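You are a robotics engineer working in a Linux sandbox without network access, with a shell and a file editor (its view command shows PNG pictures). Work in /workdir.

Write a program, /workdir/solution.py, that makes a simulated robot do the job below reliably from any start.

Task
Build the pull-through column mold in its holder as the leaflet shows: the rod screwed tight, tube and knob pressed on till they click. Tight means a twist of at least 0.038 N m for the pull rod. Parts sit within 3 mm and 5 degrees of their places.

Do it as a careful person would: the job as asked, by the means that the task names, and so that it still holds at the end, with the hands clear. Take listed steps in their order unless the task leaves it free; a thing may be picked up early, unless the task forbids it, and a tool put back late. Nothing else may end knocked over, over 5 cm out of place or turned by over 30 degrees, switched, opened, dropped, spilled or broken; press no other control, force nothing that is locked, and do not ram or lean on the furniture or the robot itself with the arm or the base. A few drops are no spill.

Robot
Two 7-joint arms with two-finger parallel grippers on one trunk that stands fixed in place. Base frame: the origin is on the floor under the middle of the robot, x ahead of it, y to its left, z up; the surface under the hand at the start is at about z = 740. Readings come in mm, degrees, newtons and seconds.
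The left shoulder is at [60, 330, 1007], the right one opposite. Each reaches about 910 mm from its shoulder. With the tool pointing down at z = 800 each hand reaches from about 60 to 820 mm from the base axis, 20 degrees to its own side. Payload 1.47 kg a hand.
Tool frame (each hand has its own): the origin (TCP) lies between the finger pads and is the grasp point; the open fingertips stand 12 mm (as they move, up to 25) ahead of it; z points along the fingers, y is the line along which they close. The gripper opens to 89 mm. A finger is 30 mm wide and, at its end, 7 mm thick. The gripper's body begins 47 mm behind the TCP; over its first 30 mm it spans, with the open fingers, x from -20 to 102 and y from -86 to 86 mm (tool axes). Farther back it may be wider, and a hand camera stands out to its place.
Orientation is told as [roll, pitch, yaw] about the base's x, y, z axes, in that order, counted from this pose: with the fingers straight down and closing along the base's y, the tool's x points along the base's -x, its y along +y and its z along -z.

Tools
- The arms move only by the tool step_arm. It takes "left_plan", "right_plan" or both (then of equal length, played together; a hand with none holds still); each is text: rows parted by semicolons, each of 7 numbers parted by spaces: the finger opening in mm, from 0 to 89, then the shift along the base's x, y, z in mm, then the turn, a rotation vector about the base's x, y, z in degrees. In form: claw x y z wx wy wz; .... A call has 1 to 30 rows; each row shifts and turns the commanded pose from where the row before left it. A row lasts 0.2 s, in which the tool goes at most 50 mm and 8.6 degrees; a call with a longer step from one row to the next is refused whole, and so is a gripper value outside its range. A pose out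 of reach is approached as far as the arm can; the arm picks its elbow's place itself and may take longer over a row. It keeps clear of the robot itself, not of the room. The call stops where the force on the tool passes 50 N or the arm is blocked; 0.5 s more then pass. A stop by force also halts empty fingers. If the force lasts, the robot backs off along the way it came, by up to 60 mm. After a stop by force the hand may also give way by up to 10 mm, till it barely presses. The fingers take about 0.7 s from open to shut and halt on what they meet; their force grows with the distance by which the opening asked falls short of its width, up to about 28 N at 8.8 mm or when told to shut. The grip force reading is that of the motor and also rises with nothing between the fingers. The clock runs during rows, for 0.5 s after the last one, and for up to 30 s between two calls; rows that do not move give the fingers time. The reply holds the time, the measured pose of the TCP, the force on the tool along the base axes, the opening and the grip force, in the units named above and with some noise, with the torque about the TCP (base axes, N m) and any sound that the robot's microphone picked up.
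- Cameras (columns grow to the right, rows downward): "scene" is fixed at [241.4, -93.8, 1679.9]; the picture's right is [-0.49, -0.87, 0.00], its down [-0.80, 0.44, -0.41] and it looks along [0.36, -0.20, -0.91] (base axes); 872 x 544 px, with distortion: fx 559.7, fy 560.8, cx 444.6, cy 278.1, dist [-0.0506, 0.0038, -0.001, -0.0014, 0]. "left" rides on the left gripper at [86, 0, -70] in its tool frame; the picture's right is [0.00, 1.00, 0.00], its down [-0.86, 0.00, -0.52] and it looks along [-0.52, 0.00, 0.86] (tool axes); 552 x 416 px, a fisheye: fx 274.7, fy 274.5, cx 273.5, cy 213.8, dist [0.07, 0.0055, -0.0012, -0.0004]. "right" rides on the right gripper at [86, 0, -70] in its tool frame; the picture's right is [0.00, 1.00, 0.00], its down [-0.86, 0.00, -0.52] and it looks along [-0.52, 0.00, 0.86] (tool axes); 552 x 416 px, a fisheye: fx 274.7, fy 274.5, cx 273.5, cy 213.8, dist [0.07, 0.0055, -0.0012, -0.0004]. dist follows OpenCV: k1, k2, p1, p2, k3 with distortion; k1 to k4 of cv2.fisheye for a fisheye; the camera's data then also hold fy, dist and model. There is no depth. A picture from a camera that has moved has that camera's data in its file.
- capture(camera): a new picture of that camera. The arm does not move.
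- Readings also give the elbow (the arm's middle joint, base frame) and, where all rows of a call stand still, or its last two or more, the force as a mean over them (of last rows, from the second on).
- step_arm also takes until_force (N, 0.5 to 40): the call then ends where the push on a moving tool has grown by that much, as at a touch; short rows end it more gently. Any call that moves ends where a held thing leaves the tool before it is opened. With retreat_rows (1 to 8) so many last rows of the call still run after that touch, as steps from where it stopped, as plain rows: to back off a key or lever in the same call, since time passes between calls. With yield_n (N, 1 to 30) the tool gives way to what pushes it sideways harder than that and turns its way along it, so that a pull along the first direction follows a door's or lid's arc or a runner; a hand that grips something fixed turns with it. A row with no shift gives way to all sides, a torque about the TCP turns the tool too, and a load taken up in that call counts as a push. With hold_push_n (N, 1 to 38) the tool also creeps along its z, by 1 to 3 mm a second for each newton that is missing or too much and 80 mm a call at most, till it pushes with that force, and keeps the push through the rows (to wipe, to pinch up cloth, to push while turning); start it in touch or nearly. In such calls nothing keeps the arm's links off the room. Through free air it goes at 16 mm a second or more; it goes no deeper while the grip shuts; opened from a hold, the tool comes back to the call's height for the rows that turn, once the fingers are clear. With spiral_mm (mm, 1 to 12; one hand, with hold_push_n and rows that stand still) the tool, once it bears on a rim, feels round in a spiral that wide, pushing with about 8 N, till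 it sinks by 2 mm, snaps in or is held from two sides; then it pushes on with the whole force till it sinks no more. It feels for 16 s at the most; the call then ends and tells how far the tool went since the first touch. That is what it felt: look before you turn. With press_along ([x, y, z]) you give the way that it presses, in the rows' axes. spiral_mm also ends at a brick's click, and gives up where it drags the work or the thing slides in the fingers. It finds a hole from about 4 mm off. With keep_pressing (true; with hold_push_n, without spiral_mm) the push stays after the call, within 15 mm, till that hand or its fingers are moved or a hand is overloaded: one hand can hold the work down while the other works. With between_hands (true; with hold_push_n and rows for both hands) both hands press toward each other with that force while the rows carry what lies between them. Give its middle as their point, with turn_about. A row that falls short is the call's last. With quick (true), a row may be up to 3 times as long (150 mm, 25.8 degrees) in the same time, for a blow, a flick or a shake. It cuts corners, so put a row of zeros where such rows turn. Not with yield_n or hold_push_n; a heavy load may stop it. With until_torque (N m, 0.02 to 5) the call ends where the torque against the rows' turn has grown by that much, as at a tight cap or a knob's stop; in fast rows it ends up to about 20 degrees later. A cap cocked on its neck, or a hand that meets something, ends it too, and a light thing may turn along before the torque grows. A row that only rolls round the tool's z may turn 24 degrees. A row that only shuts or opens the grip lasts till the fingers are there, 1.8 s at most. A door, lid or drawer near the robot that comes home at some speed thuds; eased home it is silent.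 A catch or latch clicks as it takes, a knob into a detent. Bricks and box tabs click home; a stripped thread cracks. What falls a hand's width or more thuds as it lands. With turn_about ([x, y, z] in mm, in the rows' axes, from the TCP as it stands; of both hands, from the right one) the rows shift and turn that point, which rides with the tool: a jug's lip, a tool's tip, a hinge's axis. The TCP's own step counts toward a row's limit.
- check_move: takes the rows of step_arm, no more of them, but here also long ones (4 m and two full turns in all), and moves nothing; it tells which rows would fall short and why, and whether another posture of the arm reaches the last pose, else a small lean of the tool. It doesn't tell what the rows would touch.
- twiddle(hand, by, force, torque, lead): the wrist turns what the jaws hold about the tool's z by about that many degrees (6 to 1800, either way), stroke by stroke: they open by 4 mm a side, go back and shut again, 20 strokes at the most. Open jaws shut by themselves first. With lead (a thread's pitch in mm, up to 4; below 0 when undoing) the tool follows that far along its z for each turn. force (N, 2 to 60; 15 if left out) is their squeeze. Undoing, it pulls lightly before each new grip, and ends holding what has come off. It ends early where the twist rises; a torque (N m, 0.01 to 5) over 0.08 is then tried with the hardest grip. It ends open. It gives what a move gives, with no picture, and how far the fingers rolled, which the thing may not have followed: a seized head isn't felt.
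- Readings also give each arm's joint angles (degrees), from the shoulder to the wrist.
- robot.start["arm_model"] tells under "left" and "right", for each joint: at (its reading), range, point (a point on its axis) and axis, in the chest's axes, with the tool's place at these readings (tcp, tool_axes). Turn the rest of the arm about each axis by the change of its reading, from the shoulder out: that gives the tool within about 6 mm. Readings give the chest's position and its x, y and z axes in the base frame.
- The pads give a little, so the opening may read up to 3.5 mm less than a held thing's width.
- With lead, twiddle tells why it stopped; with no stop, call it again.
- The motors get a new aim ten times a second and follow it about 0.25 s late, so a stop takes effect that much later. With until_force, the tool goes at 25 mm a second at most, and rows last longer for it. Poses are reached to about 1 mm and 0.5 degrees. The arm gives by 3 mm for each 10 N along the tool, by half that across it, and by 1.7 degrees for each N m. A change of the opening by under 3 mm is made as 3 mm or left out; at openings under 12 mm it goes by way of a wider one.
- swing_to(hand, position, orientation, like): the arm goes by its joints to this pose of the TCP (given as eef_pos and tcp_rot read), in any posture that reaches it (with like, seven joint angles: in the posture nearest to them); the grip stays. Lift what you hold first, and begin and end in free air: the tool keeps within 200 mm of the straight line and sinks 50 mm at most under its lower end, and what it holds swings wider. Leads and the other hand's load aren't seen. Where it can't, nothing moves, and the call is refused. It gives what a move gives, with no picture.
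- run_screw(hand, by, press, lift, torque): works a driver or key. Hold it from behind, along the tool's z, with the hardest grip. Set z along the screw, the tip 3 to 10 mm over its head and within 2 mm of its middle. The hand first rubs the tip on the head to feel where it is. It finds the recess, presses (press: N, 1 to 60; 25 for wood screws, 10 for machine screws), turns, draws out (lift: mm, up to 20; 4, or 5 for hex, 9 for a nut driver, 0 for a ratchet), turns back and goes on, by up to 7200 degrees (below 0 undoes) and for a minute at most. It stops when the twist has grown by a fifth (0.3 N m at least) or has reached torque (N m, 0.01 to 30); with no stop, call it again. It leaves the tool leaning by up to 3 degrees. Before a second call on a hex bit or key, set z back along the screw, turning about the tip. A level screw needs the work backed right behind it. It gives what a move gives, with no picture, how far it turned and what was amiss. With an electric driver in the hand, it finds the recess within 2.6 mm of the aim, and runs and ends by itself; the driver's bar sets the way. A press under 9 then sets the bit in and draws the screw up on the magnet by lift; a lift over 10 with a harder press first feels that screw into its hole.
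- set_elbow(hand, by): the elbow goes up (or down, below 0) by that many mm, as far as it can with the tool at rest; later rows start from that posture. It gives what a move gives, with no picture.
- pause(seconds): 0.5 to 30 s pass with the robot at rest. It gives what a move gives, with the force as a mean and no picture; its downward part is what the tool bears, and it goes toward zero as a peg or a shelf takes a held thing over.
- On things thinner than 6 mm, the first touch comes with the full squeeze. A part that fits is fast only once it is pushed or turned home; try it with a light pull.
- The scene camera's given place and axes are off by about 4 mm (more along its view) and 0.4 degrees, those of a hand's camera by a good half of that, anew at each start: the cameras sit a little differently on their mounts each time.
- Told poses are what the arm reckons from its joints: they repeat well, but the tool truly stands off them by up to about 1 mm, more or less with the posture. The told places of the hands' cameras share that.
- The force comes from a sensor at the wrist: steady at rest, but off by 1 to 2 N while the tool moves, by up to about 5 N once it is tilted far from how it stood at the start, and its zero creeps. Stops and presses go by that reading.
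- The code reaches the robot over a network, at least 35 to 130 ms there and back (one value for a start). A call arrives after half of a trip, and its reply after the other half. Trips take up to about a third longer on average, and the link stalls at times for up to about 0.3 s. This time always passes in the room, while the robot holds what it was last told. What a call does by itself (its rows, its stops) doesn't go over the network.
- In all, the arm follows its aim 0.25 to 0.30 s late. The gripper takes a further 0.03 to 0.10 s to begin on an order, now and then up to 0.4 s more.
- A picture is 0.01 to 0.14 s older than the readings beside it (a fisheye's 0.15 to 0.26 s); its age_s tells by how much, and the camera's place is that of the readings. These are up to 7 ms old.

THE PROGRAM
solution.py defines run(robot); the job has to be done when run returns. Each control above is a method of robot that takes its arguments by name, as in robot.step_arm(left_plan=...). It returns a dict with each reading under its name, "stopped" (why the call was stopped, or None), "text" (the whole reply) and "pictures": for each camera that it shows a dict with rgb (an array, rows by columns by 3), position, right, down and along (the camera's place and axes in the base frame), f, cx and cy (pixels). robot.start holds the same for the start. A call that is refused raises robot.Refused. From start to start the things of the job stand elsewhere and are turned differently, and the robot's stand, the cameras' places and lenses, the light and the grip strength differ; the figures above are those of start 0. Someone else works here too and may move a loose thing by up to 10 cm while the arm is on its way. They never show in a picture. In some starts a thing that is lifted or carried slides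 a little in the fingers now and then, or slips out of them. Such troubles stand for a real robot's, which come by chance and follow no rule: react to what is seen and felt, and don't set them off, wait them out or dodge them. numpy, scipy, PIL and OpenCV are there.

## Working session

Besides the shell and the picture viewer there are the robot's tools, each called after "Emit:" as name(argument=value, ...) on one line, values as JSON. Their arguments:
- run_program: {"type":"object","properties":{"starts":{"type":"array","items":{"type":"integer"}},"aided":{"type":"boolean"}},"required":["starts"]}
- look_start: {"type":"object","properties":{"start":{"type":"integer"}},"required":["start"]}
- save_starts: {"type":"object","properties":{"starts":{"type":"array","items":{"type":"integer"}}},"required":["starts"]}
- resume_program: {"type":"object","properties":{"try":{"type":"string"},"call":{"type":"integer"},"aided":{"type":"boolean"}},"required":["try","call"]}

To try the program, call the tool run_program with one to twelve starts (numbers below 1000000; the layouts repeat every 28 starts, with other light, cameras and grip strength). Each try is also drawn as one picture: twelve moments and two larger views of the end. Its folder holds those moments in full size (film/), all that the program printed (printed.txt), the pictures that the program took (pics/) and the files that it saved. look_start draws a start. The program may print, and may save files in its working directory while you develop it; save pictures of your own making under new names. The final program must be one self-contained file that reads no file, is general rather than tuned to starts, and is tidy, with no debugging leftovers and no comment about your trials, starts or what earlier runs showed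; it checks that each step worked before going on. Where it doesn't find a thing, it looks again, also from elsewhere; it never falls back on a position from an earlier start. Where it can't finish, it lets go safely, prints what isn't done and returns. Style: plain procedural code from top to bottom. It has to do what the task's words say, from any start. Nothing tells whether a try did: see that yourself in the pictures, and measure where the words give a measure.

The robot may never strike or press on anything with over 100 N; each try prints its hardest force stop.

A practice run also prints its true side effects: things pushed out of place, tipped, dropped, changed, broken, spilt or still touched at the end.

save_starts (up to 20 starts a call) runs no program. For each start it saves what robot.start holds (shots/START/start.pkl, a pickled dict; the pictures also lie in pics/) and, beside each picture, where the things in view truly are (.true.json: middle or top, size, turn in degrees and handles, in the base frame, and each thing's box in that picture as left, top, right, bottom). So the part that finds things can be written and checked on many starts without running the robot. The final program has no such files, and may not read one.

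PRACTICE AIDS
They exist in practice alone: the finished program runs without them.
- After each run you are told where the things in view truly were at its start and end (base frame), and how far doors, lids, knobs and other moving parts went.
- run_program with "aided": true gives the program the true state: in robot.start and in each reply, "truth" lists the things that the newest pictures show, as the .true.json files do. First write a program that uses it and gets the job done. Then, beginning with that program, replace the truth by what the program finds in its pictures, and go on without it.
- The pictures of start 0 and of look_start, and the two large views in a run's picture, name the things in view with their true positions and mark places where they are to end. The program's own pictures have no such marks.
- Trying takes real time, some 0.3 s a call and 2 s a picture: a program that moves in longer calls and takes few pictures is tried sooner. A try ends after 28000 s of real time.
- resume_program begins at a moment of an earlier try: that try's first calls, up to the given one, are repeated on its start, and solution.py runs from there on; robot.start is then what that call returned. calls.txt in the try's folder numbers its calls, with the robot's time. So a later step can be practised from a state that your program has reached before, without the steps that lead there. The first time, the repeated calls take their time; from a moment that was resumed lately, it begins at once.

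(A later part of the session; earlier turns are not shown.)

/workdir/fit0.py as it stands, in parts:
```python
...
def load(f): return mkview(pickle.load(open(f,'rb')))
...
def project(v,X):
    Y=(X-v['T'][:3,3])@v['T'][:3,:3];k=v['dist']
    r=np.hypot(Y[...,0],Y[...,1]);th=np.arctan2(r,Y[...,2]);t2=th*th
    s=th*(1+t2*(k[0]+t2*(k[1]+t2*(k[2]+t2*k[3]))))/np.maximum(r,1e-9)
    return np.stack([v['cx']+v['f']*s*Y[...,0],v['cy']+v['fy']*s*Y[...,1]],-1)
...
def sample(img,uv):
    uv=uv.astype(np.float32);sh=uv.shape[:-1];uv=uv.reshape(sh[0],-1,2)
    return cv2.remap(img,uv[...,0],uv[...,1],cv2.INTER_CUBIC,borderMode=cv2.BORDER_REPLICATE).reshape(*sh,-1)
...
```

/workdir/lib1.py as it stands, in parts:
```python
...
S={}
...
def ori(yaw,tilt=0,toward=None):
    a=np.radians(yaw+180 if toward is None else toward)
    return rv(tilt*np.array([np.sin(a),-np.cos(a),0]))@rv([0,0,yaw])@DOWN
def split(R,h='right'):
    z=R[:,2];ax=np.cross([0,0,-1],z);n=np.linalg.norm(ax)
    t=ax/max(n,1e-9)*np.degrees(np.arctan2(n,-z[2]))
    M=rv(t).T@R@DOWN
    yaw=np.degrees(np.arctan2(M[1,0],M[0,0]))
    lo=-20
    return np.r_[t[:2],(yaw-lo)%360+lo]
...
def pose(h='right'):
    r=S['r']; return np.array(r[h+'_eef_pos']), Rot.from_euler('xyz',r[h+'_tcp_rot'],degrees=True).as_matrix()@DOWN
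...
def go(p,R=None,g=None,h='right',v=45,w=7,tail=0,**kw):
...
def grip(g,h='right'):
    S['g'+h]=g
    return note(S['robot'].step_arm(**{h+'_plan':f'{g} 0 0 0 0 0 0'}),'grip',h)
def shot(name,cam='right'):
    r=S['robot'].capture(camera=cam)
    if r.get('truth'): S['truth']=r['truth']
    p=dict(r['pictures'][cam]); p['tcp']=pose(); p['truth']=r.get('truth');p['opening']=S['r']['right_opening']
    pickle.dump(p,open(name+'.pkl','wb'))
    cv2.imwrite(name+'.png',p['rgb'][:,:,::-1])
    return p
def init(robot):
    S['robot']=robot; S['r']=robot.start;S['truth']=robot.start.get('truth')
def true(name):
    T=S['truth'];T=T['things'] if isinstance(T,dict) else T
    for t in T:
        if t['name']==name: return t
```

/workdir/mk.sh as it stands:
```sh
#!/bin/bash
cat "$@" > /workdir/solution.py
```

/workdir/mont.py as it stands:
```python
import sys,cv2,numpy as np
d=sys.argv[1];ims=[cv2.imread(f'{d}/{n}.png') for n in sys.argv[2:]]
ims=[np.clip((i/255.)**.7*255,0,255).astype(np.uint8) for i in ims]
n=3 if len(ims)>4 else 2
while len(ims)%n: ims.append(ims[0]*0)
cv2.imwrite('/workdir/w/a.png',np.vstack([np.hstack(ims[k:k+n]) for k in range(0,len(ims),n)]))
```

Emit:
run_program(starts=[1,2,10,12,17,18,20,21,23,24,25,26], aided=true)

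```text
start 1: the program ran to its end; ended at 21 s after 15 calls; force stops 0; side effects: none; picture: runs/017_start1/film.png
truly, at the start (base frame, mm): foot cup middle [592.0, -152.0, 752.0], turned -55.0 degrees; pattern screen middle [441.0, -313.0, 750.0], turned -174.0 degrees; guide lid middle [472.0, -178.0, 748.0], turned -34.0 degrees; pouring cone middle [598.0, -538.0, 757.0], turned 33.0 degrees; pull rod middle [562.0, -404.0, 821.0], turned 91.0 degrees; square tube middle [354.0, -157.0, 765.0], turned 95.0 degrees; pull knob middle [618.0, -590.0, 751.0], turned 30.0 degrees; bottle cap middle [543.0, 30.0, 755.0], turned 90.0 degrees; bottle cap middle [608.0, 30.0, 755.0], turned 90.0 degrees; dripper middle [483.0, 60.0, 752.0], turned 90.0 degrees; bottle cap middle [673.0, 30.0, 755.0], turned 90.0 degrees; dripper middle [483.0, 120.0, 752.0], turned 90.0 degrees; dripper middle [483.0, 180.0, 752.0], turned 90.0 degrees; parts block middle [563.0, -436.0, 755.0], turned -89.0 degrees; scent bottle leaflet middle [882.0, 220.0, 873.0], turned -90.0 degrees
truly, at the end (base frame, mm): foot cup middle [592.0, -152.0, 752.0], turned -55.0 degrees; pattern screen middle [441.0, -313.0, 750.0], turned -174.0 degrees; guide lid middle [472.0, -178.0, 748.0], turned -34.0 degrees; pouring cone middle [598.0, -538.0, 757.0], turned 33.0 degrees; pull rod middle [562.0, -404.0, 821.0], turned 91.0 degrees; square tube middle [354.0, -157.0, 765.0], turned 95.0 degrees; pull knob middle [618.0, -590.0, 751.0], turned 30.0 degrees; column mold leaflet middle [822.0, -396.0, 873.0], turned -84.0 degrees; parts block middle [563.0, -436.0, 755.0], turned -89.0 degrees; rosemary scent bottle middle [498.0, 395.0, 788.0], turned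 -87.0 degrees; spearmint scent bottle middle [588.0, 415.0, 788.0], turned -86.0 degrees; dripper middle [483.0, 180.0, 752.0], turned 90.0 degrees; notched rail middle [473.0, 605.0, 750.0], turned -90.0 degrees; eucalyptus scent bottle middle [683.0, 385.0, 788.0], turned -96.0 degrees; notched rail middle [525.0, 605.0, 750.0], turned -90.0 degrees; dripper middle [483.0, 120.0, 752.0], turned 90.0 degrees

start 2: the program ran to its end; ended at 21 s after 15 calls; force stops 0; side effects: none; picture: runs/017_start2/film.png
truly, at the start (base frame, mm): foot cup middle [556.0, -433.0, 752.0], turned 57.0 degrees; pattern screen middle [774.0, -230.0, 750.0], turned -15.0 degrees; guide lid middle [485.0, -186.0, 748.0], turned -128.0 degrees; pouring cone middle [758.0, -521.0, 762.0], turned 165.0 degrees; pull rod middle [646.0, -409.0, 821.0], turned 103.0 degrees; square tube middle [529.0, -306.0, 765.0], turned 63.0 degrees; pull knob middle [543.0, -549.0, 751.0], turned -177.0 degrees; dripper middle [533.0, 60.0, 752.0], turned 90.0 degrees; bottle cap middle [593.0, 30.0, 755.0], turned 90.0 degrees; dripper middle [533.0, 120.0, 752.0], turned 90.0 degrees; bottle cap middle [658.0, 30.0, 755.0], turned 90.0 degrees; dripper middle [533.0, 180.0, 752.0], turned 90.0 degrees; parts block middle [654.0, -440.0, 755.0], turned -77.0 degrees; bottle cap middle [723.0, 30.0, 755.0], turned 90.0 degrees
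truly, at the end (base frame, mm): foot cup middle [556.0, -433.0, 752.0], turned 57.0 degrees; pattern screen middle [774.0, -230.0, 750.0], turned -15.0 degrees; guide lid middle [485.0, -186.0, 748.0], turned -128.0 degrees; pouring cone middle [758.0, -521.0, 762.0], turned 165.0 degrees; pull rod middle [646.0, -409.0, 821.0], turned 103.0 degrees; square tube middle [529.0, -306.0, 765.0], turned 63.0 degrees; pull knob middle [543.0, -549.0, 751.0], turned -177.0 degrees; parts block middle [654.0, -440.0, 755.0], turned -77.0 degrees; rosemary scent bottle middle [548.0, 395.0, 788.0], turned -87.0 degrees; spearmint scent bottle middle [638.0, 415.0, 788.0], turned -86.0 degrees; column mold leaflet middle [927.0, -285.0, 873.0], turned -90.0 degrees; dripper middle [533.0, 180.0, 752.0], turned 90.0 degrees; notched rail middle [523.0, 605.0, 750.0], turned -90.0 degrees

start 10: the program ran to its end; ended at 21 s after 15 calls; force stops 0; side effects: none; picture: runs/017_start10/film.png
truly, at the start (base frame, mm): foot cup middle [447.0, -356.0, 752.0], turned -102.0 degrees; pattern screen middle [429.0, -167.0, 750.0], turned 172.0 degrees; guide lid middle [687.0, -263.0, 748.0], turned -142.0 degrees; pouring cone middle [662.0, -653.0, 762.0], turned 127.0 degrees; pull rod middle [662.0, -487.0, 821.0], turned 75.0 degrees; square tube middle [563.0, -197.0, 765.0], turned 98.0 degrees; pull knob middle [365.0, -530.0, 751.0], turned 88.0 degrees; dripper middle [483.0, -40.0, 752.0], turned 90.0 degrees; parts block middle [653.0, -518.0, 755.0], turned -105.0 degrees; dripper middle [483.0, 20.0, 752.0], turned 90.0 degrees; bottle cap middle [543.0, -70.0, 755.0], turned 90.0 degrees; dripper middle [483.0, 80.0, 752.0],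 turned 90.0 degrees; bottle cap middle [608.0, -70.0, 755.0], turned 90.0 degrees; bottle cap middle [673.0, -70.0, 755.0], turned 90.0 degrees
truly, at the end (base frame, mm): foot cup middle [447.0, -356.0, 752.0], turned -102.0 degrees; pattern screen middle [429.0, -167.0, 750.0], turned 172.0 degrees; guide lid middle [687.0, -263.0, 748.0], turned -142.0 degrees; pouring cone middle [662.0, -653.0, 762.0], turned 127.0 degrees; pull rod middle [662.0, -487.0, 821.0], turned 75.0 degrees; square tube middle [563.0, -197.0, 765.0], turned 98.0 degrees; pull knob middle [365.0, -530.0, 751.0], turned 88.0 degrees; parts block middle [653.0, -518.0, 755.0], turned -105.0 degrees; column mold leaflet middle [883.0, -361.0, 873.0], turned -89.0 degrees; rosemary scent bottle middle [498.0, 295.0, 788.0], turned -87.0 degrees; notched rail middle [473.0, 505.0, 750.0], turned -90.0 degrees; spearmint scent bottle middle [588.0, 315.0, 788.0], turned -86.0 degrees; notched rail middle [525.0, 505.0, 750.0], turned -90.0 degrees; light slat middle [498.0, 628.0, 749.0], turned 0.0 degrees

start 12: the program ran to its end; ended at 22 s after 15 calls; force stops 0; side effects: none; picture: runs/017_start12/film.png
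truly, at the start (base frame, mm): foot cup middle [820.0, -255.0, 752.0], turned -106.0 degrees; pattern screen middle [751.0, -141.0, 750.0], turned -94.0 degrees; guide lid middle [472.0, -299.0, 748.0], turned 27.0 degrees; pouring cone middle [575.0, -508.0, 757.0], turned 111.0 degrees; pull rod middle [622.0, -417.0, 821.0], turned 116.0 degrees; square tube middle [479.0, -88.0, 765.0], turned 76.0 degrees; pull knob middle [537.0, -215.0, 751.0], turned 3.0 degrees; parts block middle [636.0, -446.0, 755.0], turned -64.0 degrees; dripper middle [583.0, 60.0, 752.0], turned 90.0 degrees; dripper middle [583.0, 120.0, 752.0], turned 90.0 degrees; bottle cap middle [643.0, 30.0, 755.0], turned 90.0 degrees; dripper middle [583.0, 180.0, 752.0], turned 90.0 degrees; bottle cap middle [708.0, 30.0, 755.0], turned 90.0 degrees; bottle cap middle [773.0, 30.0, 755.0], turned 90.0 degrees
truly, at the end (base frame, mm): foot cup middle [820.0, -255.0, 752.0], turned -106.0 degrees; pattern screen middle [751.0, -141.0, 750.0], turned -94.0 degrees; guide lid middle [472.0, -299.0, 748.0], turned 27.0 degrees; pouring cone middle [575.0, -508.0, 757.0], turned 111.0 degrees; pull rod middle [622.0, -417.0, 821.0], turned 116.0 degrees; square tube middle [479.0, -88.0, 765.0], turned 76.0 degrees; pull knob middle [537.0, -215.0, 751.0], turned 3.0 degrees; parts block middle [636.0, -446.0, 755.0], turned -64.0 degrees; rosemary scent bottle middle [598.0, 395.0, 788.0], turned -87.0 degrees; column mold leaflet middle [980.0, -302.0, 873.0], turned -91.0 degrees; spearmint scent bottle middle [688.0, 415.0, 788.0], turned -86.0 degrees

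start 17: the program ran to its end; ended at 21 s after 15 calls; force stops 0; side effects: none; picture: runs/017_start17/film.png
truly, at the start (base frame, mm): foot cup middle [590.0, -112.0, 752.0], turned -3.0 degrees; pattern screen middle [714.0, -108.0, 750.0], turned -129.0 degrees; guide lid middle [796.0, -246.0, 748.0], turned 25.0 degrees; pouring cone middle [576.0, -557.0, 762.0], turned 133.0 degrees; pull rod middle [704.0, -435.0, 821.0], turned 84.0 degrees; square tube middle [747.0, -371.0, 765.0], turned -93.0 degrees; pull knob middle [613.0, -360.0, 751.0], turned -159.0 degrees; dripper middle [583.0, 60.0, 752.0], turned 90.0 degrees; dripper middle [583.0, 120.0, 752.0], turned 90.0 degrees; bottle cap middle [643.0, 30.0, 755.0], turned 90.0 degrees; dripper middle [583.0, 180.0, 752.0], turned 90.0 degrees; parts block middle [700.0, -466.0, 755.0], turned -96.0 degrees; bottle cap middle [708.0, 30.0, 755.0], turned 90.0 degrees; bottle cap middle [773.0, 30.0, 755.0], turned 90.0 degrees
truly, at the end (base frame, mm): foot cup middle [590.0, -112.0, 752.0], turned -3.0 degrees; pattern screen middle [714.0, -108.0, 750.0], turned -129.0 degrees; guide lid middle [796.0, -246.0, 748.0], turned 25.0 degrees; pouring cone middle [576.0, -557.0, 762.0], turned 133.0 degrees; pull rod middle [704.0, -435.0, 821.0], turned 84.0 degrees; square tube middle [747.0, -371.0, 765.0], turned -93.0 degrees; pull knob middle [613.0, -360.0, 751.0], turned -159.0 degrees; parts block middle [700.0, -466.0, 755.0], turned -96.0 degrees; rosemary scent bottle middle [598.0, 395.0, 788.0], turned -87.0 degrees; spearmint scent bottle middle [688.0, 415.0, 788.0], turned -86.0 degrees; dripper middle [583.0, 180.0, 752.0], turned 90.0 degrees

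start 18: the program ran to its end; ended at 21 s after 15 calls; force stops 0; side effects: none; picture: runs/017_start18/film.png
truly, at the start (base frame, mm): foot cup middle [453.0, -224.0, 752.0], turned 124.0 degrees; pattern screen middle [679.0, -196.0, 750.0], turned -80.0 degrees; guide lid middle [419.0, -417.0, 748.0], turned 157.0 degrees; pouring cone middle [598.0, -518.0, 762.0], turned 172.0 degrees; pull rod middle [670.0, -336.0, 821.0], turned 64.0 degrees; square tube middle [648.0, -92.0, 765.0], turned -80.0 degrees; pull knob middle [520.0, -470.0, 751.0], turned 83.0 degrees; bottle cap middle [543.0, 30.0, 755.0], turned 90.0 degrees; dripper middle [483.0, 60.0, 752.0], turned 90.0 degrees; dripper middle [483.0, 120.0, 752.0], turned 90.0 degrees; bottle cap middle [608.0, 30.0, 755.0], turned 90.0 degrees; dripper middle [483.0, 180.0, 752.0], turned 90.0 degrees; bottle cap middle [673.0, 30.0, 755.0], turned 90.0 degrees; parts block middle [656.0, -365.0, 755.0], turned -116.0 degrees
truly, at the end (base frame, mm): foot cup middle [453.0, -224.0, 752.0], turned 124.0 degrees; pattern screen middle [679.0, -196.0, 750.0], turned -80.0 degrees; guide lid middle [419.0, -417.0, 748.0], turned 157.0 degrees; pouring cone middle [598.0, -518.0, 762.0], turned 172.0 degrees; pull rod middle [670.0, -336.0, 821.0], turned 64.0 degrees; square tube middle [648.0, -92.0, 765.0], turned -80.0 degrees; pull knob middle [520.0, -470.0, 751.0], turned 83.0 degrees; rosemary scent bottle middle [498.0, 395.0, 788.0], turned -87.0 degrees; parts block middle [656.0, -365.0, 755.0], turned -116.0 degrees; spearmint scent bottle middle [588.0, 415.0, 788.0], turned -86.0 degrees; column mold leaflet middle [882.0, -280.0, 873.0], turned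 -90.0 degrees; dripper middle [483.0, 180.0, 752.0], turned 90.0 degrees; notched rail middle [473.0, 605.0, 750.0], turned -90.0 degrees; eucalyptus scent bottle middle [683.0, 385.0, 788.0], turned -96.0 degrees; notched rail middle [525.0, 605.0, 750.0], turned -90.0 degrees; dripper middle [483.0, 120.0, 752.0], turned 90.0 degrees

start 20: the program ran to its end; ended at 20 s after 15 calls; force stops 0; side effects: none; picture: runs/017_start20/film.png
truly, at the start (base frame, mm): foot cup middle [452.0, -251.0, 752.0], turned 145.0 degrees; pattern screen middle [622.0, -81.0, 750.0], turned -89.0 degrees; guide lid middle [436.0, -484.0, 748.0], turned 3.0 degrees; pouring cone middle [751.0, -413.0, 757.0], turned 107.0 degrees; pull rod middle [653.0, -377.0, 821.0], turned 100.0 degrees; square tube middle [701.0, -160.0, 765.0], turned -123.0 degrees; pull knob middle [479.0, -384.0, 751.0], turned -126.0 degrees; parts block middle [659.0, -409.0, 755.0], turned -80.0 degrees; dripper middle [483.0, 60.0, 752.0], turned 90.0 degrees; bottle cap middle [543.0, 30.0, 755.0], turned 90.0 degrees; dripper middle [483.0, 120.0, 752.0], turned 90.0 degrees; bottle cap middle [608.0, 30.0, 755.0], turned 90.0 degrees; dripper middle [483.0, 180.0, 752.0], turned 90.0 degrees; bottle cap middle [673.0, 30.0, 755.0], turned 90.0 degrees
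truly, at the end (base frame, mm): foot cup middle [452.0, -251.0, 752.0], turned 145.0 degrees; pattern screen middle [622.0, -81.0, 750.0], turned -89.0 degrees; guide lid middle [436.0, -484.0, 748.0], turned 3.0 degrees; pouring cone middle [751.0, -413.0, 757.0], turned 107.0 degrees; pull rod middle [653.0, -377.0, 821.0], turned 100.0 degrees; square tube middle [701.0, -160.0, 765.0], turned -123.0 degrees; pull knob middle [479.0, -384.0, 751.0], turned -126.0 degrees; parts block middle [659.0, -409.0, 755.0], turned -80.0 degrees; rosemary scent bottle middle [498.0, 395.0, 788.0], turned -87.0 degrees; spearmint scent bottle middle [588.0, 415.0, 788.0], turned -86.0 degrees; column mold leaflet middle [882.0, -280.0, 873.0], turned -90.0 degrees; dripper middle [483.0, 180.0, 752.0], turned 90.0 degrees; notched rail middle [473.0, 605.0, 750.0], turned -90.0 degrees; eucalyptus scent bottle middle [683.0, 385.0, 788.0], turned -96.0 degrees; notched rail middle [525.0, 605.0, 750.0], turned -90.0 degrees; dripper middle [483.0, 120.0, 752.0], turned 90.0 degrees

start 21: the program ran to its end; ended at 21 s after 15 calls; force stops 0; side effects: none; picture: runs/017_start21/film.png
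truly, at the start (base frame, mm): foot cup middle [447.0, -311.0, 752.0], turned 84.0 degrees; pattern screen middle [709.0, -257.0, 750.0], turned -110.0 degrees; guide lid middle [664.0, -136.0, 748.0], turned -76.0 degrees; pouring cone middle [517.0, -306.0, 757.0], turned 61.0 degrees; pull rod middle [531.0, -372.0, 821.0], turned 95.0 degrees; square tube middle [431.0, -55.0, 765.0], turned -41.0 degrees; pull knob middle [502.0, -147.0, 751.0], turned 154.0 degrees; parts block middle [534.0, -404.0, 755.0], turned -85.0 degrees; bottle cap middle [543.0, 30.0, 755.0], turned 90.0 degrees; dripper middle [483.0, 60.0, 752.0], turned 90.0 degrees; dripper middle [483.0, 120.0, 752.0], turned 90.0 degrees; bottle cap middle [608.0, 30.0, 755.0], turned 90.0 degrees; dripper middle [483.0, 180.0, 752.0], turned 90.0 degrees; bottle cap middle [673.0, 30.0, 755.0], turned 90.0 degrees
truly, at the end (base frame, mm): foot cup middle [447.0, -311.0, 752.0], turned 84.0 degrees; pattern screen middle [709.0, -257.0, 750.0], turned -110.0 degrees; guide lid middle [664.0, -136.0, 748.0], turned -76.0 degrees; pouring cone middle [517.0, -306.0, 757.0], turned 61.0 degrees; pull rod middle [531.0, -372.0, 821.0], turned 95.0 degrees; square tube middle [431.0, -55.0, 765.0], turned -41.0 degrees; pull knob middle [502.0, -147.0, 751.0], turned 154.0 degrees; rosemary scent bottle middle [498.0, 395.0, 788.0], turned -87.0 degrees; parts block middle [534.0, -404.0, 755.0], turned -85.0 degrees; column mold leaflet middle [875.0, -306.0, 873.0], turned -90.0 degrees; spearmint scent bottle middle [588.0, 415.0, 788.0], turned -86.0 degrees; dripper middle [483.0, 180.0, 752.0], turned 90.0 degrees; notched rail middle [473.0, 605.0, 750.0], turned -90.0 degrees; eucalyptus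 scent bottle middle [683.0, 385.0, 788.0], turned -96.0 degrees; notched rail middle [525.0, 605.0, 750.0], turned -90.0 degrees; dripper middle [483.0, 120.0, 752.0], turned 90.0 degrees

start 23: the program ran to its end; ended at 21 s after 15 calls; force stops 0; side effects: none; picture: runs/017_start23/film.png
truly, at the start (base frame, mm): foot cup middle [653.0, -274.0, 752.0], turned 82.0 degrees; pattern screen middle [549.0, -191.0, 750.0], turned 166.0 degrees; guide lid middle [436.0, -334.0, 748.0], turned 154.0 degrees; pouring cone middle [525.0, -315.0, 762.0], turned 109.0 degrees; pull rod middle [573.0, -534.0, 821.0], turned 112.0 degrees; square tube middle [707.0, -376.0, 765.0], turned -178.0 degrees; pull knob middle [488.0, -423.0, 751.0], turned 10.0 degrees; dripper middle [483.0, -40.0, 752.0], turned 90.0 degrees; dripper middle [483.0, 20.0, 752.0], turned 90.0 degrees; bottle cap middle [543.0, -70.0, 755.0], turned 90.0 degrees; dripper middle [483.0, 80.0, 752.0], turned 90.0 degrees; bottle cap middle [608.0, -70.0, 755.0], turned 90.0 degrees; bottle cap middle [673.0, -70.0, 755.0], turned 90.0 degrees; parts block middle [585.0, -563.0, 755.0], turned -68.0 degrees; rosemary scent bottle middle [498.0, 295.0, 788.0], turned -87.0 degrees
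truly, at the end (base frame, mm): foot cup middle [653.0, -274.0, 752.0], turned 82.0 degrees; pattern screen middle [549.0, -191.0, 750.0], turned 166.0 degrees; guide lid middle [436.0, -334.0, 748.0], turned 154.0 degrees; pouring cone middle [525.0, -315.0, 762.0], turned 109.0 degrees; pull rod middle [573.0, -534.0, 821.0], turned 112.0 degrees; square tube middle [707.0, -376.0, 765.0], turned -178.0 degrees; pull knob middle [488.0, -423.0, 751.0], turned 10.0 degrees; parts block middle [585.0, -563.0, 755.0], turned -68.0 degrees; column mold leaflet middle [882.0, -380.0, 873.0], turned -90.0 degrees; rosemary scent bottle middle [498.0, 295.0, 788.0], turned -87.0 degrees; notched rail middle [473.0, 505.0, 750.0], turned -90.0 degrees; spearmint scent bottle middle [588.0, 315.0, 788.0], turned -86.0 degrees; notched rail middle [525.0, 505.0, 750.0], turned -90.0 degrees; light slat middle [498.0, 628.0, 749.0], turned 0.0 degrees

start 24: the program ran to its end; ended at 22 s after 15 calls; force stops 0; side effects: none; picture: runs/017_start24/film.png
truly, at the start (base frame, mm): foot cup middle [458.0, -207.0, 752.0], turned 125.0 degrees; pattern screen middle [665.0, -389.0, 750.0], turned 70.0 degrees; guide lid middle [389.0, -429.0, 748.0], turned -86.0 degrees; pouring cone middle [570.0, -282.0, 772.0], turned -91.0 degrees; pull rod middle [586.0, -419.0, 821.0], turned 92.0 degrees; square tube middle [559.0, -80.0, 765.0], turned 126.0 degrees; pull knob middle [697.0, -273.0, 751.0], turned -81.0 degrees; bottle cap middle [543.0, 30.0, 755.0], turned 90.0 degrees; dripper middle [483.0, 60.0, 752.0], turned 90.0 degrees; dripper middle [483.0, 120.0, 752.0], turned 90.0 degrees; bottle cap middle [608.0, 30.0, 755.0],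 turned 90.0 degrees; parts block middle [587.0, -451.0, 755.0], turned -88.0 degrees; dripper middle [483.0, 180.0, 752.0], turned 90.0 degrees; bottle cap middle [673.0, 30.0, 755.0], turned 90.0 degrees
truly, at the end (base frame, mm): foot cup middle [458.0, -207.0, 752.0], turned 125.0 degrees; pattern screen middle [665.0, -389.0, 750.0], turned 70.0 degrees; guide lid middle [389.0, -429.0, 748.0], turned -86.0 degrees; pouring cone middle [570.0, -282.0, 772.0], turned -91.0 degrees; pull rod middle [586.0, -419.0, 821.0], turned 92.0 degrees; square tube middle [559.0, -80.0, 765.0], turned 126.0 degrees; pull knob middle [697.0, -273.0, 751.0], turned -81.0 degrees; parts block middle [587.0, -451.0, 755.0], turned -88.0 degrees; rosemary scent bottle middle [498.0, 395.0, 788.0], turned -87.0 degrees; column mold leaflet middle [860.0, -319.0, 873.0], turned -93.0 degrees; spearmint scent bottle middle [588.0, 415.0, 788.0], turned -86.0 degrees; dripper middle [483.0, 180.0, 752.0], turned 90.0 degrees; notched rail middle [473.0, 605.0, 750.0], turned -90.0 degrees; notched rail middle [525.0, 605.0, 750.0], turned -90.0 degrees; eucalyptus scent bottle middle [683.0, 385.0, 788.0], turned -96.0 degrees; dripper middle [483.0, 120.0, 752.0], turned 90.0 degrees

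start 25: the program ran to its end; ended at 21 s after 15 calls; force stops 0; side effects: none; picture: runs/017_start25/film.png
truly, at the start (base frame, mm): foot cup middle [667.0, -139.0, 752.0], turned 34.0 degrees; pattern screen middle [491.0, -254.0, 750.0], turned 32.0 degrees; guide lid middle [651.0, -400.0, 748.0], turned -74.0 degrees; pouring cone middle [571.0, -337.0, 762.0], turned 47.0 degrees; pull rod middle [784.0, -409.0, 821.0], turned 124.0 degrees; square tube middle [797.0, -169.0, 765.0], turned -2.0 degrees; pull knob middle [623.0, -230.0, 751.0], turned 6.0 degrees; dripper middle [583.0, 60.0, 752.0], turned 90.0 degrees; dripper middle [583.0, 120.0, 752.0], turned 90.0 degrees; bottle cap middle [643.0, 30.0, 755.0], turned 90.0 degrees; dripper middle [583.0, 180.0, 752.0], turned 90.0 degrees; bottle cap middle [708.0, 30.0, 755.0], turned 90.0 degrees; bottle cap middle [773.0, 30.0, 755.0], turned 90.0 degrees; parts block middle [802.0, -436.0, 755.0], turned -56.0 degrees
truly, at the end (base frame, mm): foot cup middle [667.0, -139.0, 752.0], turned 34.0 degrees; pattern screen middle [491.0, -254.0, 750.0], turned 32.0 degrees; guide lid middle [651.0, -400.0, 748.0], turned -74.0 degrees; pouring cone middle [571.0, -337.0, 762.0], turned 47.0 degrees; pull rod middle [784.0, -409.0, 821.0], turned 124.0 degrees; square tube middle [797.0, -169.0, 765.0], turned -2.0 degrees; pull knob middle [623.0, -230.0, 751.0], turned 6.0 degrees; parts block middle [802.0, -436.0, 755.0], turned -56.0 degrees; rosemary scent bottle middle [598.0, 395.0, 788.0], turned -87.0 degrees; spearmint scent bottle middle [688.0, 415.0, 788.0], turned -86.0 degrees

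start 26: the program ran to its end; ended at 20 s after 15 calls; force stops 0; side effects: none; picture: runs/017_start26/film.png
truly, at the start (base frame, mm): foot cup middle [505.0, -410.0, 752.0], turned 3.0 degrees; pattern screen middle [729.0, -231.0, 750.0], turned 121.0 degrees; guide lid middle [659.0, -323.0, 748.0], turned 2.0 degrees; pouring cone middle [696.0, -465.0, 762.0], turned -179.0 degrees; pull rod middle [618.0, -396.0, 821.0], turned 107.0 degrees; square tube middle [377.0, -224.0, 765.0], turned 12.0 degrees; pull knob middle [729.0, -357.0, 751.0], turned -114.0 degrees; dripper middle [483.0, 60.0, 752.0], turned 90.0 degrees; bottle cap middle [543.0, 30.0, 755.0], turned 90.0 degrees; dripper middle [483.0, 120.0, 752.0], turned 90.0 degrees; bottle cap middle [608.0, 30.0, 755.0], turned 90.0 degrees; parts block middle [628.0, -427.0, 755.0], turned -73.0 degrees; dripper middle [483.0, 180.0, 752.0], turned 90.0 degrees; bottle cap middle [673.0, 30.0, 755.0], turned 90.0 degrees
truly, at the end (base frame, mm): foot cup middle [505.0, -410.0, 752.0], turned 3.0 degrees; pattern screen middle [729.0, -231.0, 750.0], turned 121.0 degrees; guide lid middle [659.0, -323.0, 748.0], turned 2.0 degrees; pouring cone middle [696.0, -465.0, 762.0], turned -179.0 degrees; pull rod middle [618.0, -396.0, 821.0], turned 107.0 degrees; square tube middle [377.0, -224.0, 765.0], turned 12.0 degrees; pull knob middle [729.0, -357.0, 751.0], turned -114.0 degrees; parts block middle [628.0, -427.0, 755.0], turned -73.0 degrees; rosemary scent bottle middle [498.0, 395.0, 788.0], turned -87.0 degrees; spearmint scent bottle middle [588.0, 415.0, 788.0], turned -86.0 degrees; column mold leaflet middle [885.0, -292.0, 873.0], turned -90.0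 degrees; dripper middle [483.0, 180.0, 752.0], turned 90.0 degrees; notched rail middle [473.0, 605.0, 750.0], turned -90.0 degrees; eucalyptus scent bottle middle [683.0, 385.0, 788.0], turned -96.0 degrees; notched rail middle [525.0, 605.0, 750.0], turned -90.0 degrees; dripper middle [483.0, 120.0, 752.0], turned 90.0 degrees
```

```bash
cd /workdir
python3 mont.py runs/017_start21 s2 s1 s0 s3 s4 s5; cp w/a.png w/b.png;  python3 mont.py runs/017_start17 s2 s1 s0 s3 s4 s5
```

```text
(no output)
```

View /workdir/w/b.png

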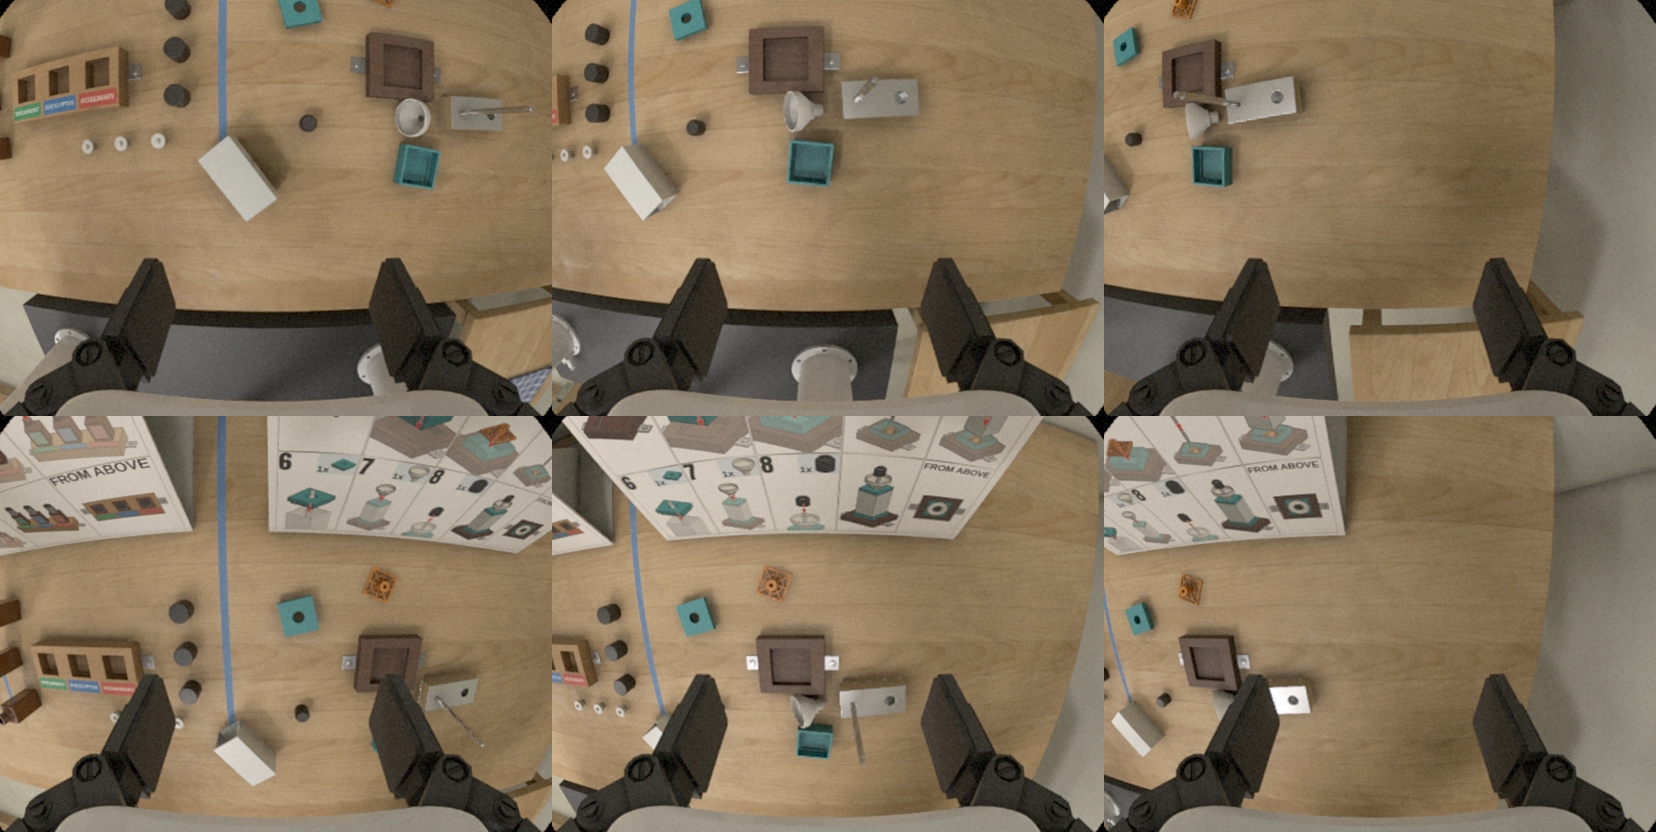

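View /workdir/w/a.png

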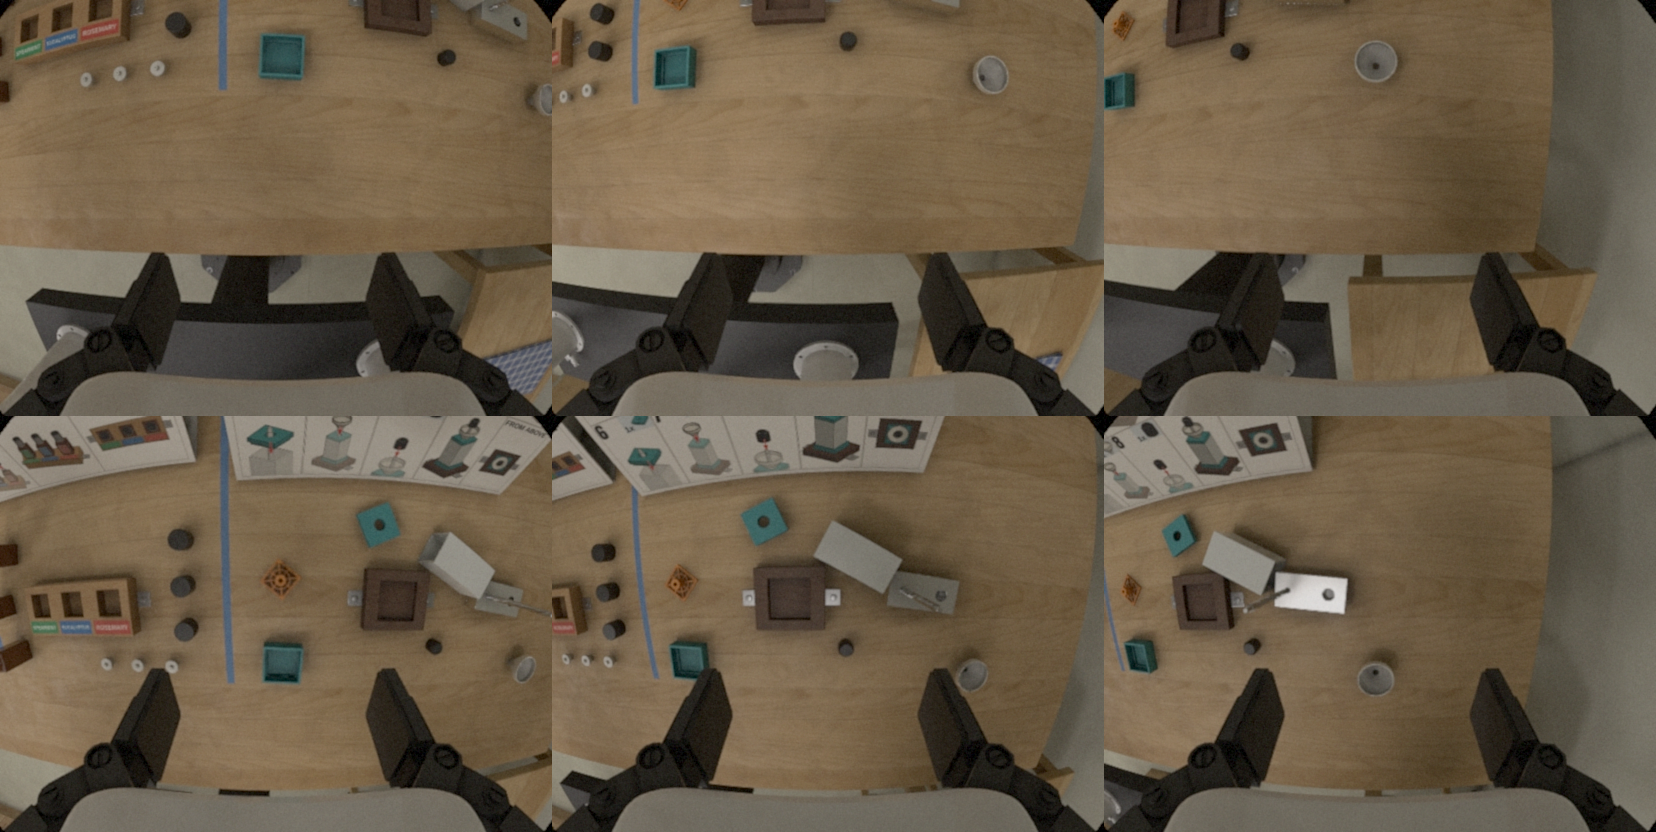

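```bash
cd /workdir && cat > h1.py <<'E'
import pickle,numpy as np,cv2,glob
from fit0 import *
np.set_printoptions(precision=2,suppress=True,linewidth=200)
plot=np.full((900,1800,3),255,np.uint8)
col={'foot cup':(128,128,0),'guide lid':(200,200,0),'pattern screen':(0,128,255),'pull knob':(0,0,0),'square tube':(200,0,200),'pouring cone':(255,0,0),'parts block':(130,130,130),'wood':(0,200,0),'holder':(0,0,200)}
def dot(c,u,v,L):
    for a,b,l in zip(u,v,L):
        cv2.circle(plot,(int(600+a*350),int(600-b*350)),1,c,-1)
        cv2.circle(plot,(int(1400+(b-a)*200),int(350-l*250)),1,c,-1)
hold={21:(588,-280),17:(690,-280),2:(638,-280),12:(690,-280),18:(588,-280),20:(588,-280),24:(588,-280),26:(588,-280),1:(588,-280),10:(588,-380),23:(588,-380),25:(690,-280)}
for d in sorted(glob.glob('runs/017*')):
    n=int(d.split('start')[1])
    V=[load(f'{d}/s{k}.pkl') for k in range(6)]
    G=np.array([[x,y,740.] for x in range(400,750,12) for y in range(-650,-50,12)])
    W=[]
    for v in V:
        uv=project(v,G);ok=(uv[:,0]>10)&(uv[:,0]<540)&(uv[:,1]>10)&(uv[:,1]<245)
        W.append(sample(v['img'],uv[ok][None])[0])
    wood=np.median(np.concatenate(W),0);print(n,wood,[np.median(w,0)[1].round() for w in W])
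    def put(name,c):
        l=np.log(np.maximum(c,1)/wood);dot(col[name],l[:,0]-l[:,1],l[:,2]-l[:,1],l[:,1])
    T={}
    for v in V:
        for t in (v['truth']['things'] if isinstance(v['truth'],dict) else v['truth']): T[t['name']]=t
    T['holder']=dict(centre=[*hold[n],755])
    for name in col:
        if name not in T: continue
        c=np.array(T[name]['centre']);r={'pull knob':5,'pattern screen':5,'holder':28,'guide lid':14}.get(name,12)
        P=c+np.random.uniform(-r,r,(25,3))*[1,1,0]
        for v in V:
            uv=project(v,P);ok=(uv[:,0]>10)&(uv[:,0]<540)&(uv[:,1]>10)&(uv[:,1]<245)
            if ok.any(): put(name,sample(v['img'],uv[ok][None])[0])
    w=np.concatenate(W);put('wood',w[np.random.choice(len(w),300)])
for k in np.arange(-1.5,1.6,.5):
    cv2.putText(plot,str(k),(int(600+k*350),890),0,.5,(0,0,0));cv2.putText(plot,str(k),(0,int(600-k*350)),0,.5,(0,0,0))
    cv2.putText(plot,str(k),(int(1400+k*200),890),0,.5,(0,0,0));cv2.putText(plot,str(k),(1000,int(350-k*250)),0,.5,(0,0,0))
cv2.imwrite('w/a.png',plot)
E
python3 h1.py
```

```text
1 [108.49  88.29  60.37] [np.float32(89.0), np.float32(85.0), np.float32(93.0), np.float32(82.0), np.float32(90.0), np.float32(94.0)]
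10 [89.85 91.48 71.9 ] [np.float32(93.0), np.float32(91.0), np.float32(91.0), np.float32(96.0), np.float32(89.0), np.float32(90.0)]
12 [124.03  97.7   63.27] [np.float32(98.0), np.float32(99.0), np.float32(102.0), np.float32(94.0), np.float32(82.0), np.float32(102.0)]
17 [87.39 67.2  43.42] [np.float32(71.0), np.float32(74.0), np.float32(67.0), np.float32(60.0), np.float32(55.0), np.float32(61.0)]
18 [116.72  86.27  54.35] [np.float32(90.0), np.float32(81.0), np.float32(87.0), np.float32(90.0), np.float32(72.0), np.float32(96.0)]
2 [113.13  97.97  71.44] [np.float32(115.0), np.float32(100.0), np.float32(94.0), np.float32(86.0), np.float32(92.0), np.float32(102.0)]
20 [101.98  83.44  55.65] [np.float32(90.0), np.float32(79.0), np.float32(84.0), np.float32(87.0), np.float32(73.0), np.float32(85.0)]
21 [116.2   90.97  60.01] [np.float32(91.0), np.float32(91.0), np.float32(87.0), np.float32(92.0), np.float32(93.0), np.float32(100.0)]
23 [95.51 80.23 56.82] [np.float32(82.0), np.float32(83.0), np.float32(76.0), np.float32(86.0), np.float32(76.0), np.float32(76.0)]
24 [127.19 105.26  72.07] [np.float32(113.0), np.float32(104.0), np.float32(102.0), np.float32(109.0), np.float32(87.0), np.float32(114.0)]
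25 [120.38  96.61  64.86] [np.float32(115.0), np.float32(98.0), np.float32(101.0), np.float32(81.0), np.float32(77.0), np.float32(95.0)]
26 [109.3   87.91  58.86] [np.float32(94.0), np.float32(90.0), np.float32(84.0), np.float32(85.0), np.float32(78.0), np.float32(93.0)]
```

View /workdir/w/a.png

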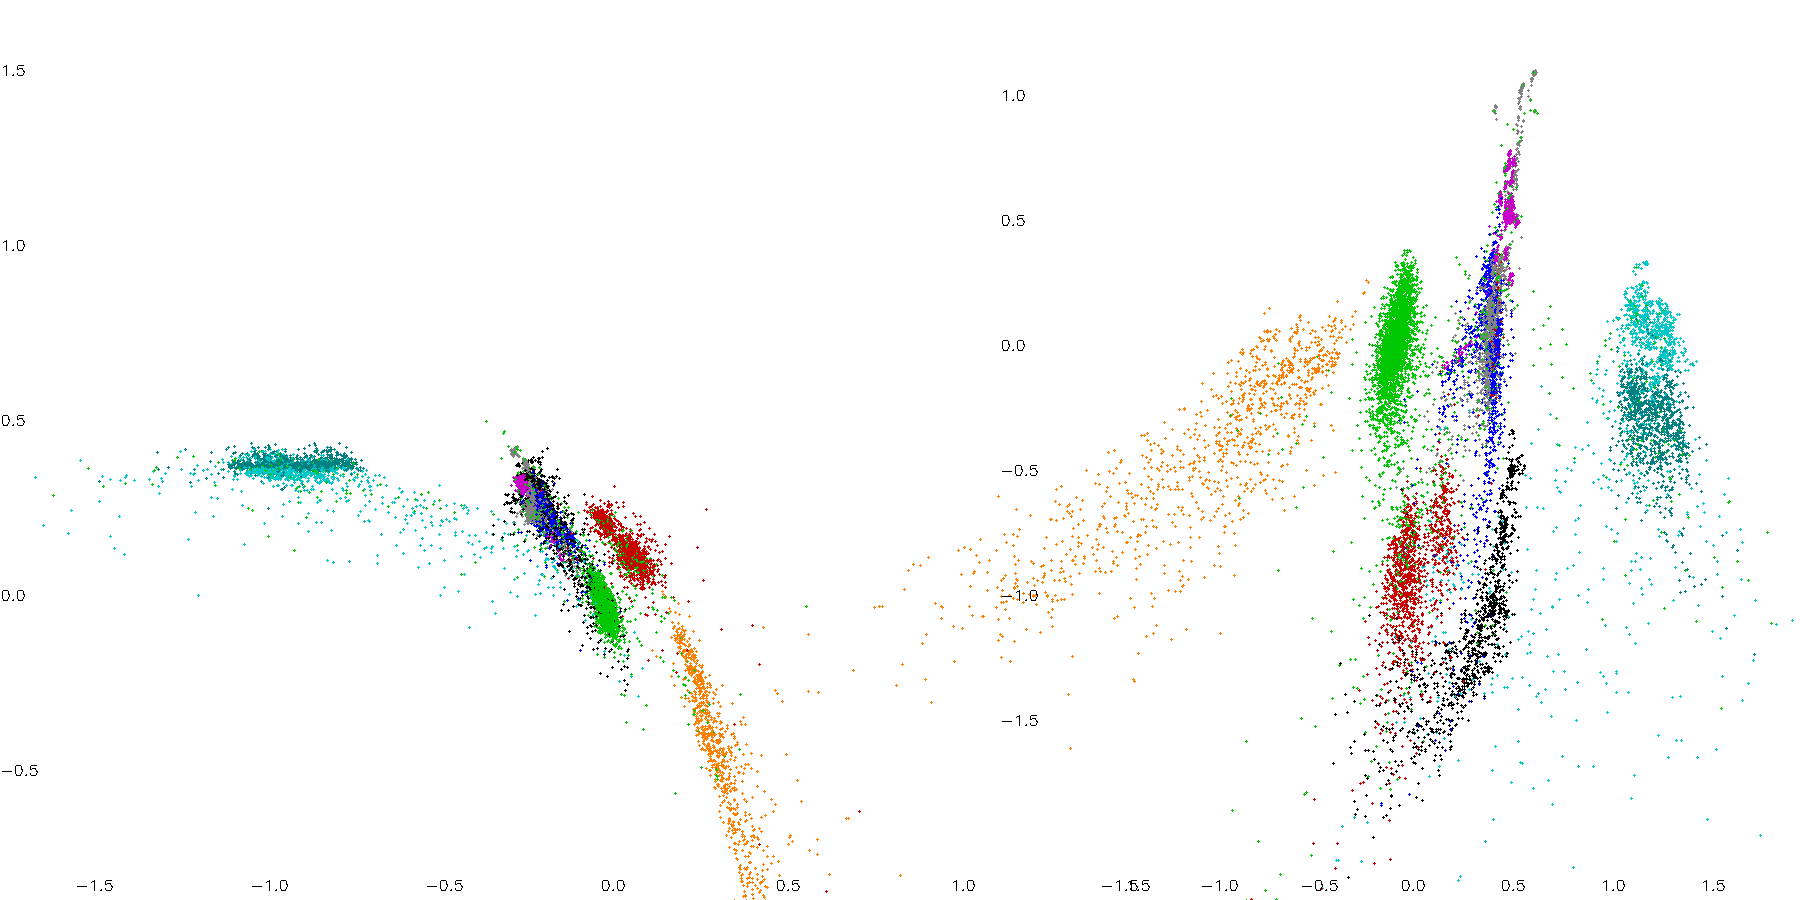

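```bash
cd /workdir
tail -8 runs/008_start0/calls.txt | tr '\n' ';'; cat > e14.py <<'E'
def tr(n):
    t=true(n); print(n,t and (t['centre'],t['yaw'],t['tilt'],t['foot_top_z']))
def run(robot):
    init(robot);S['gright']=0
    tr('pull rod');grip(30);robot.pause(seconds=2);shot('a');tr('pull rod');tr('pattern screen')
    p,R=pose();go(p+[0,0,70],R);shot('b');tr('pull rod')
E
./mk.sh lib1.py e14.py
```

```text
67 67.6 s step_arm;68 68.4 s step_arm;69 69.2 s step_arm;70 69.2 s capture;71 71.9 s step_arm;72 71.9 s capture;73 118.5 s twiddle;74 118.5 s capture;
```

Emit:
resume_program(try="runs/008_start0", call=72, aided=true)

```text
start 0: the program ran to its end; ended at 77 s after 5 calls; force stops 0; side effects: none; picture: runs/018_start0/film.png
truly, at the start (base frame, mm): foot cup middle [464.0, -240.0, 752.0], turned 70.0 degrees; pattern screen middle [739.0, -302.0, 750.0], turned 38.0 degrees; guide lid middle [616.0, -412.0, 748.0], turned 88.0 degrees; pouring cone middle [472.0, -429.0, 762.0], turned 146.0 degrees; pull rod middle [715.0, -413.0, 821.0], turned 72.0 degrees; square tube middle [669.0, -52.0, 765.0], turned -28.0 degrees; pull knob middle [706.0, -186.0, 751.0], turned 46.0 degrees; dripper middle [533.0, 60.0, 752.0], turned 90.0 degrees; bottle cap middle [593.0, 30.0, 755.0], turned 90.0 degrees; dripper middle [533.0, 120.0, 752.0], turned 90.0 degrees; bottle cap middle [658.0, 30.0, 755.0], turned 90.0 degrees; dripper middle [533.0, 180.0, 752.0], turned 90.0 degrees; bottle cap middle [723.0, 30.0, 755.0], turned 90.0 degrees; parts block middle [705.0, -443.0, 755.0], turned -108.0 degrees
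truly, at the end (base frame, mm): foot cup middle [638.0, -280.0, 762.0], turned 90.0 degrees; pattern screen middle [639.0, -280.0, 765.0], turned 0.0 degrees; guide lid middle [616.0, -412.0, 748.0], turned 88.0 degrees; pouring cone middle [472.0, -429.0, 762.0], turned 146.0 degrees; pull rod middle [639.0, -280.0, 849.0], turned 72.0 degrees; square tube middle [669.0, -52.0, 765.0], turned -28.0 degrees; pull knob middle [706.0, -186.0, 751.0], turned 46.0 degrees; parts block middle [705.0, -443.0, 755.0], turned -108.0 degrees; column mold leaflet middle [916.0, -283.0, 873.0], turned -92.0 degrees; dripper middle [533.0, 180.0, 752.0], turned 90.0 degrees; dripper middle [533.0, 120.0, 752.0], turned 90.0 degrees; bottle cap middle [658.0, 30.0, 755.0], turned 90.0 degrees; dripper middle [533.0, 60.0, 752.0], turned 90.0 degrees; bottle cap middle [593.0, 30.0, 755.0], turned 90.0 degrees; rosemary scent bottle middle [548.0, 395.0, 788.0], turned -87.0 degrees; bottle cap middle [723.0, 30.0, 755.0], turned 90.0 degrees
pull rod ([638.0, -280.0, 849.0], 72.0, 0, [771.0, 926.0])
grip 72.9 [637.7, -279.6, 925.3] [-0.2, 0.2, -179.7] F [0.0, -0.2, 0.1] o 29.6 0.1 J [0, 23, 5, 93, -2, 63, 6] 
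pull rod ([639.0, -280.0, 849.0], 72.0, 0, [771.0, 926.0])
pattern screen ([639.0, -280.0, 765.0], 0.0, 0, [755.0, 775.0])
go 77.3 [637.9, -279.5, 994.4] [-0.2, 0.0, -179.7] F [-0.2, -0.2, 0.0] o 30.0 0.0 J [0, 21, 5, 85, -1, 73, 5] 
pull rod ([639.0, -280.0, 849.0], 72.0, 0, [771.0, 926.0])
```

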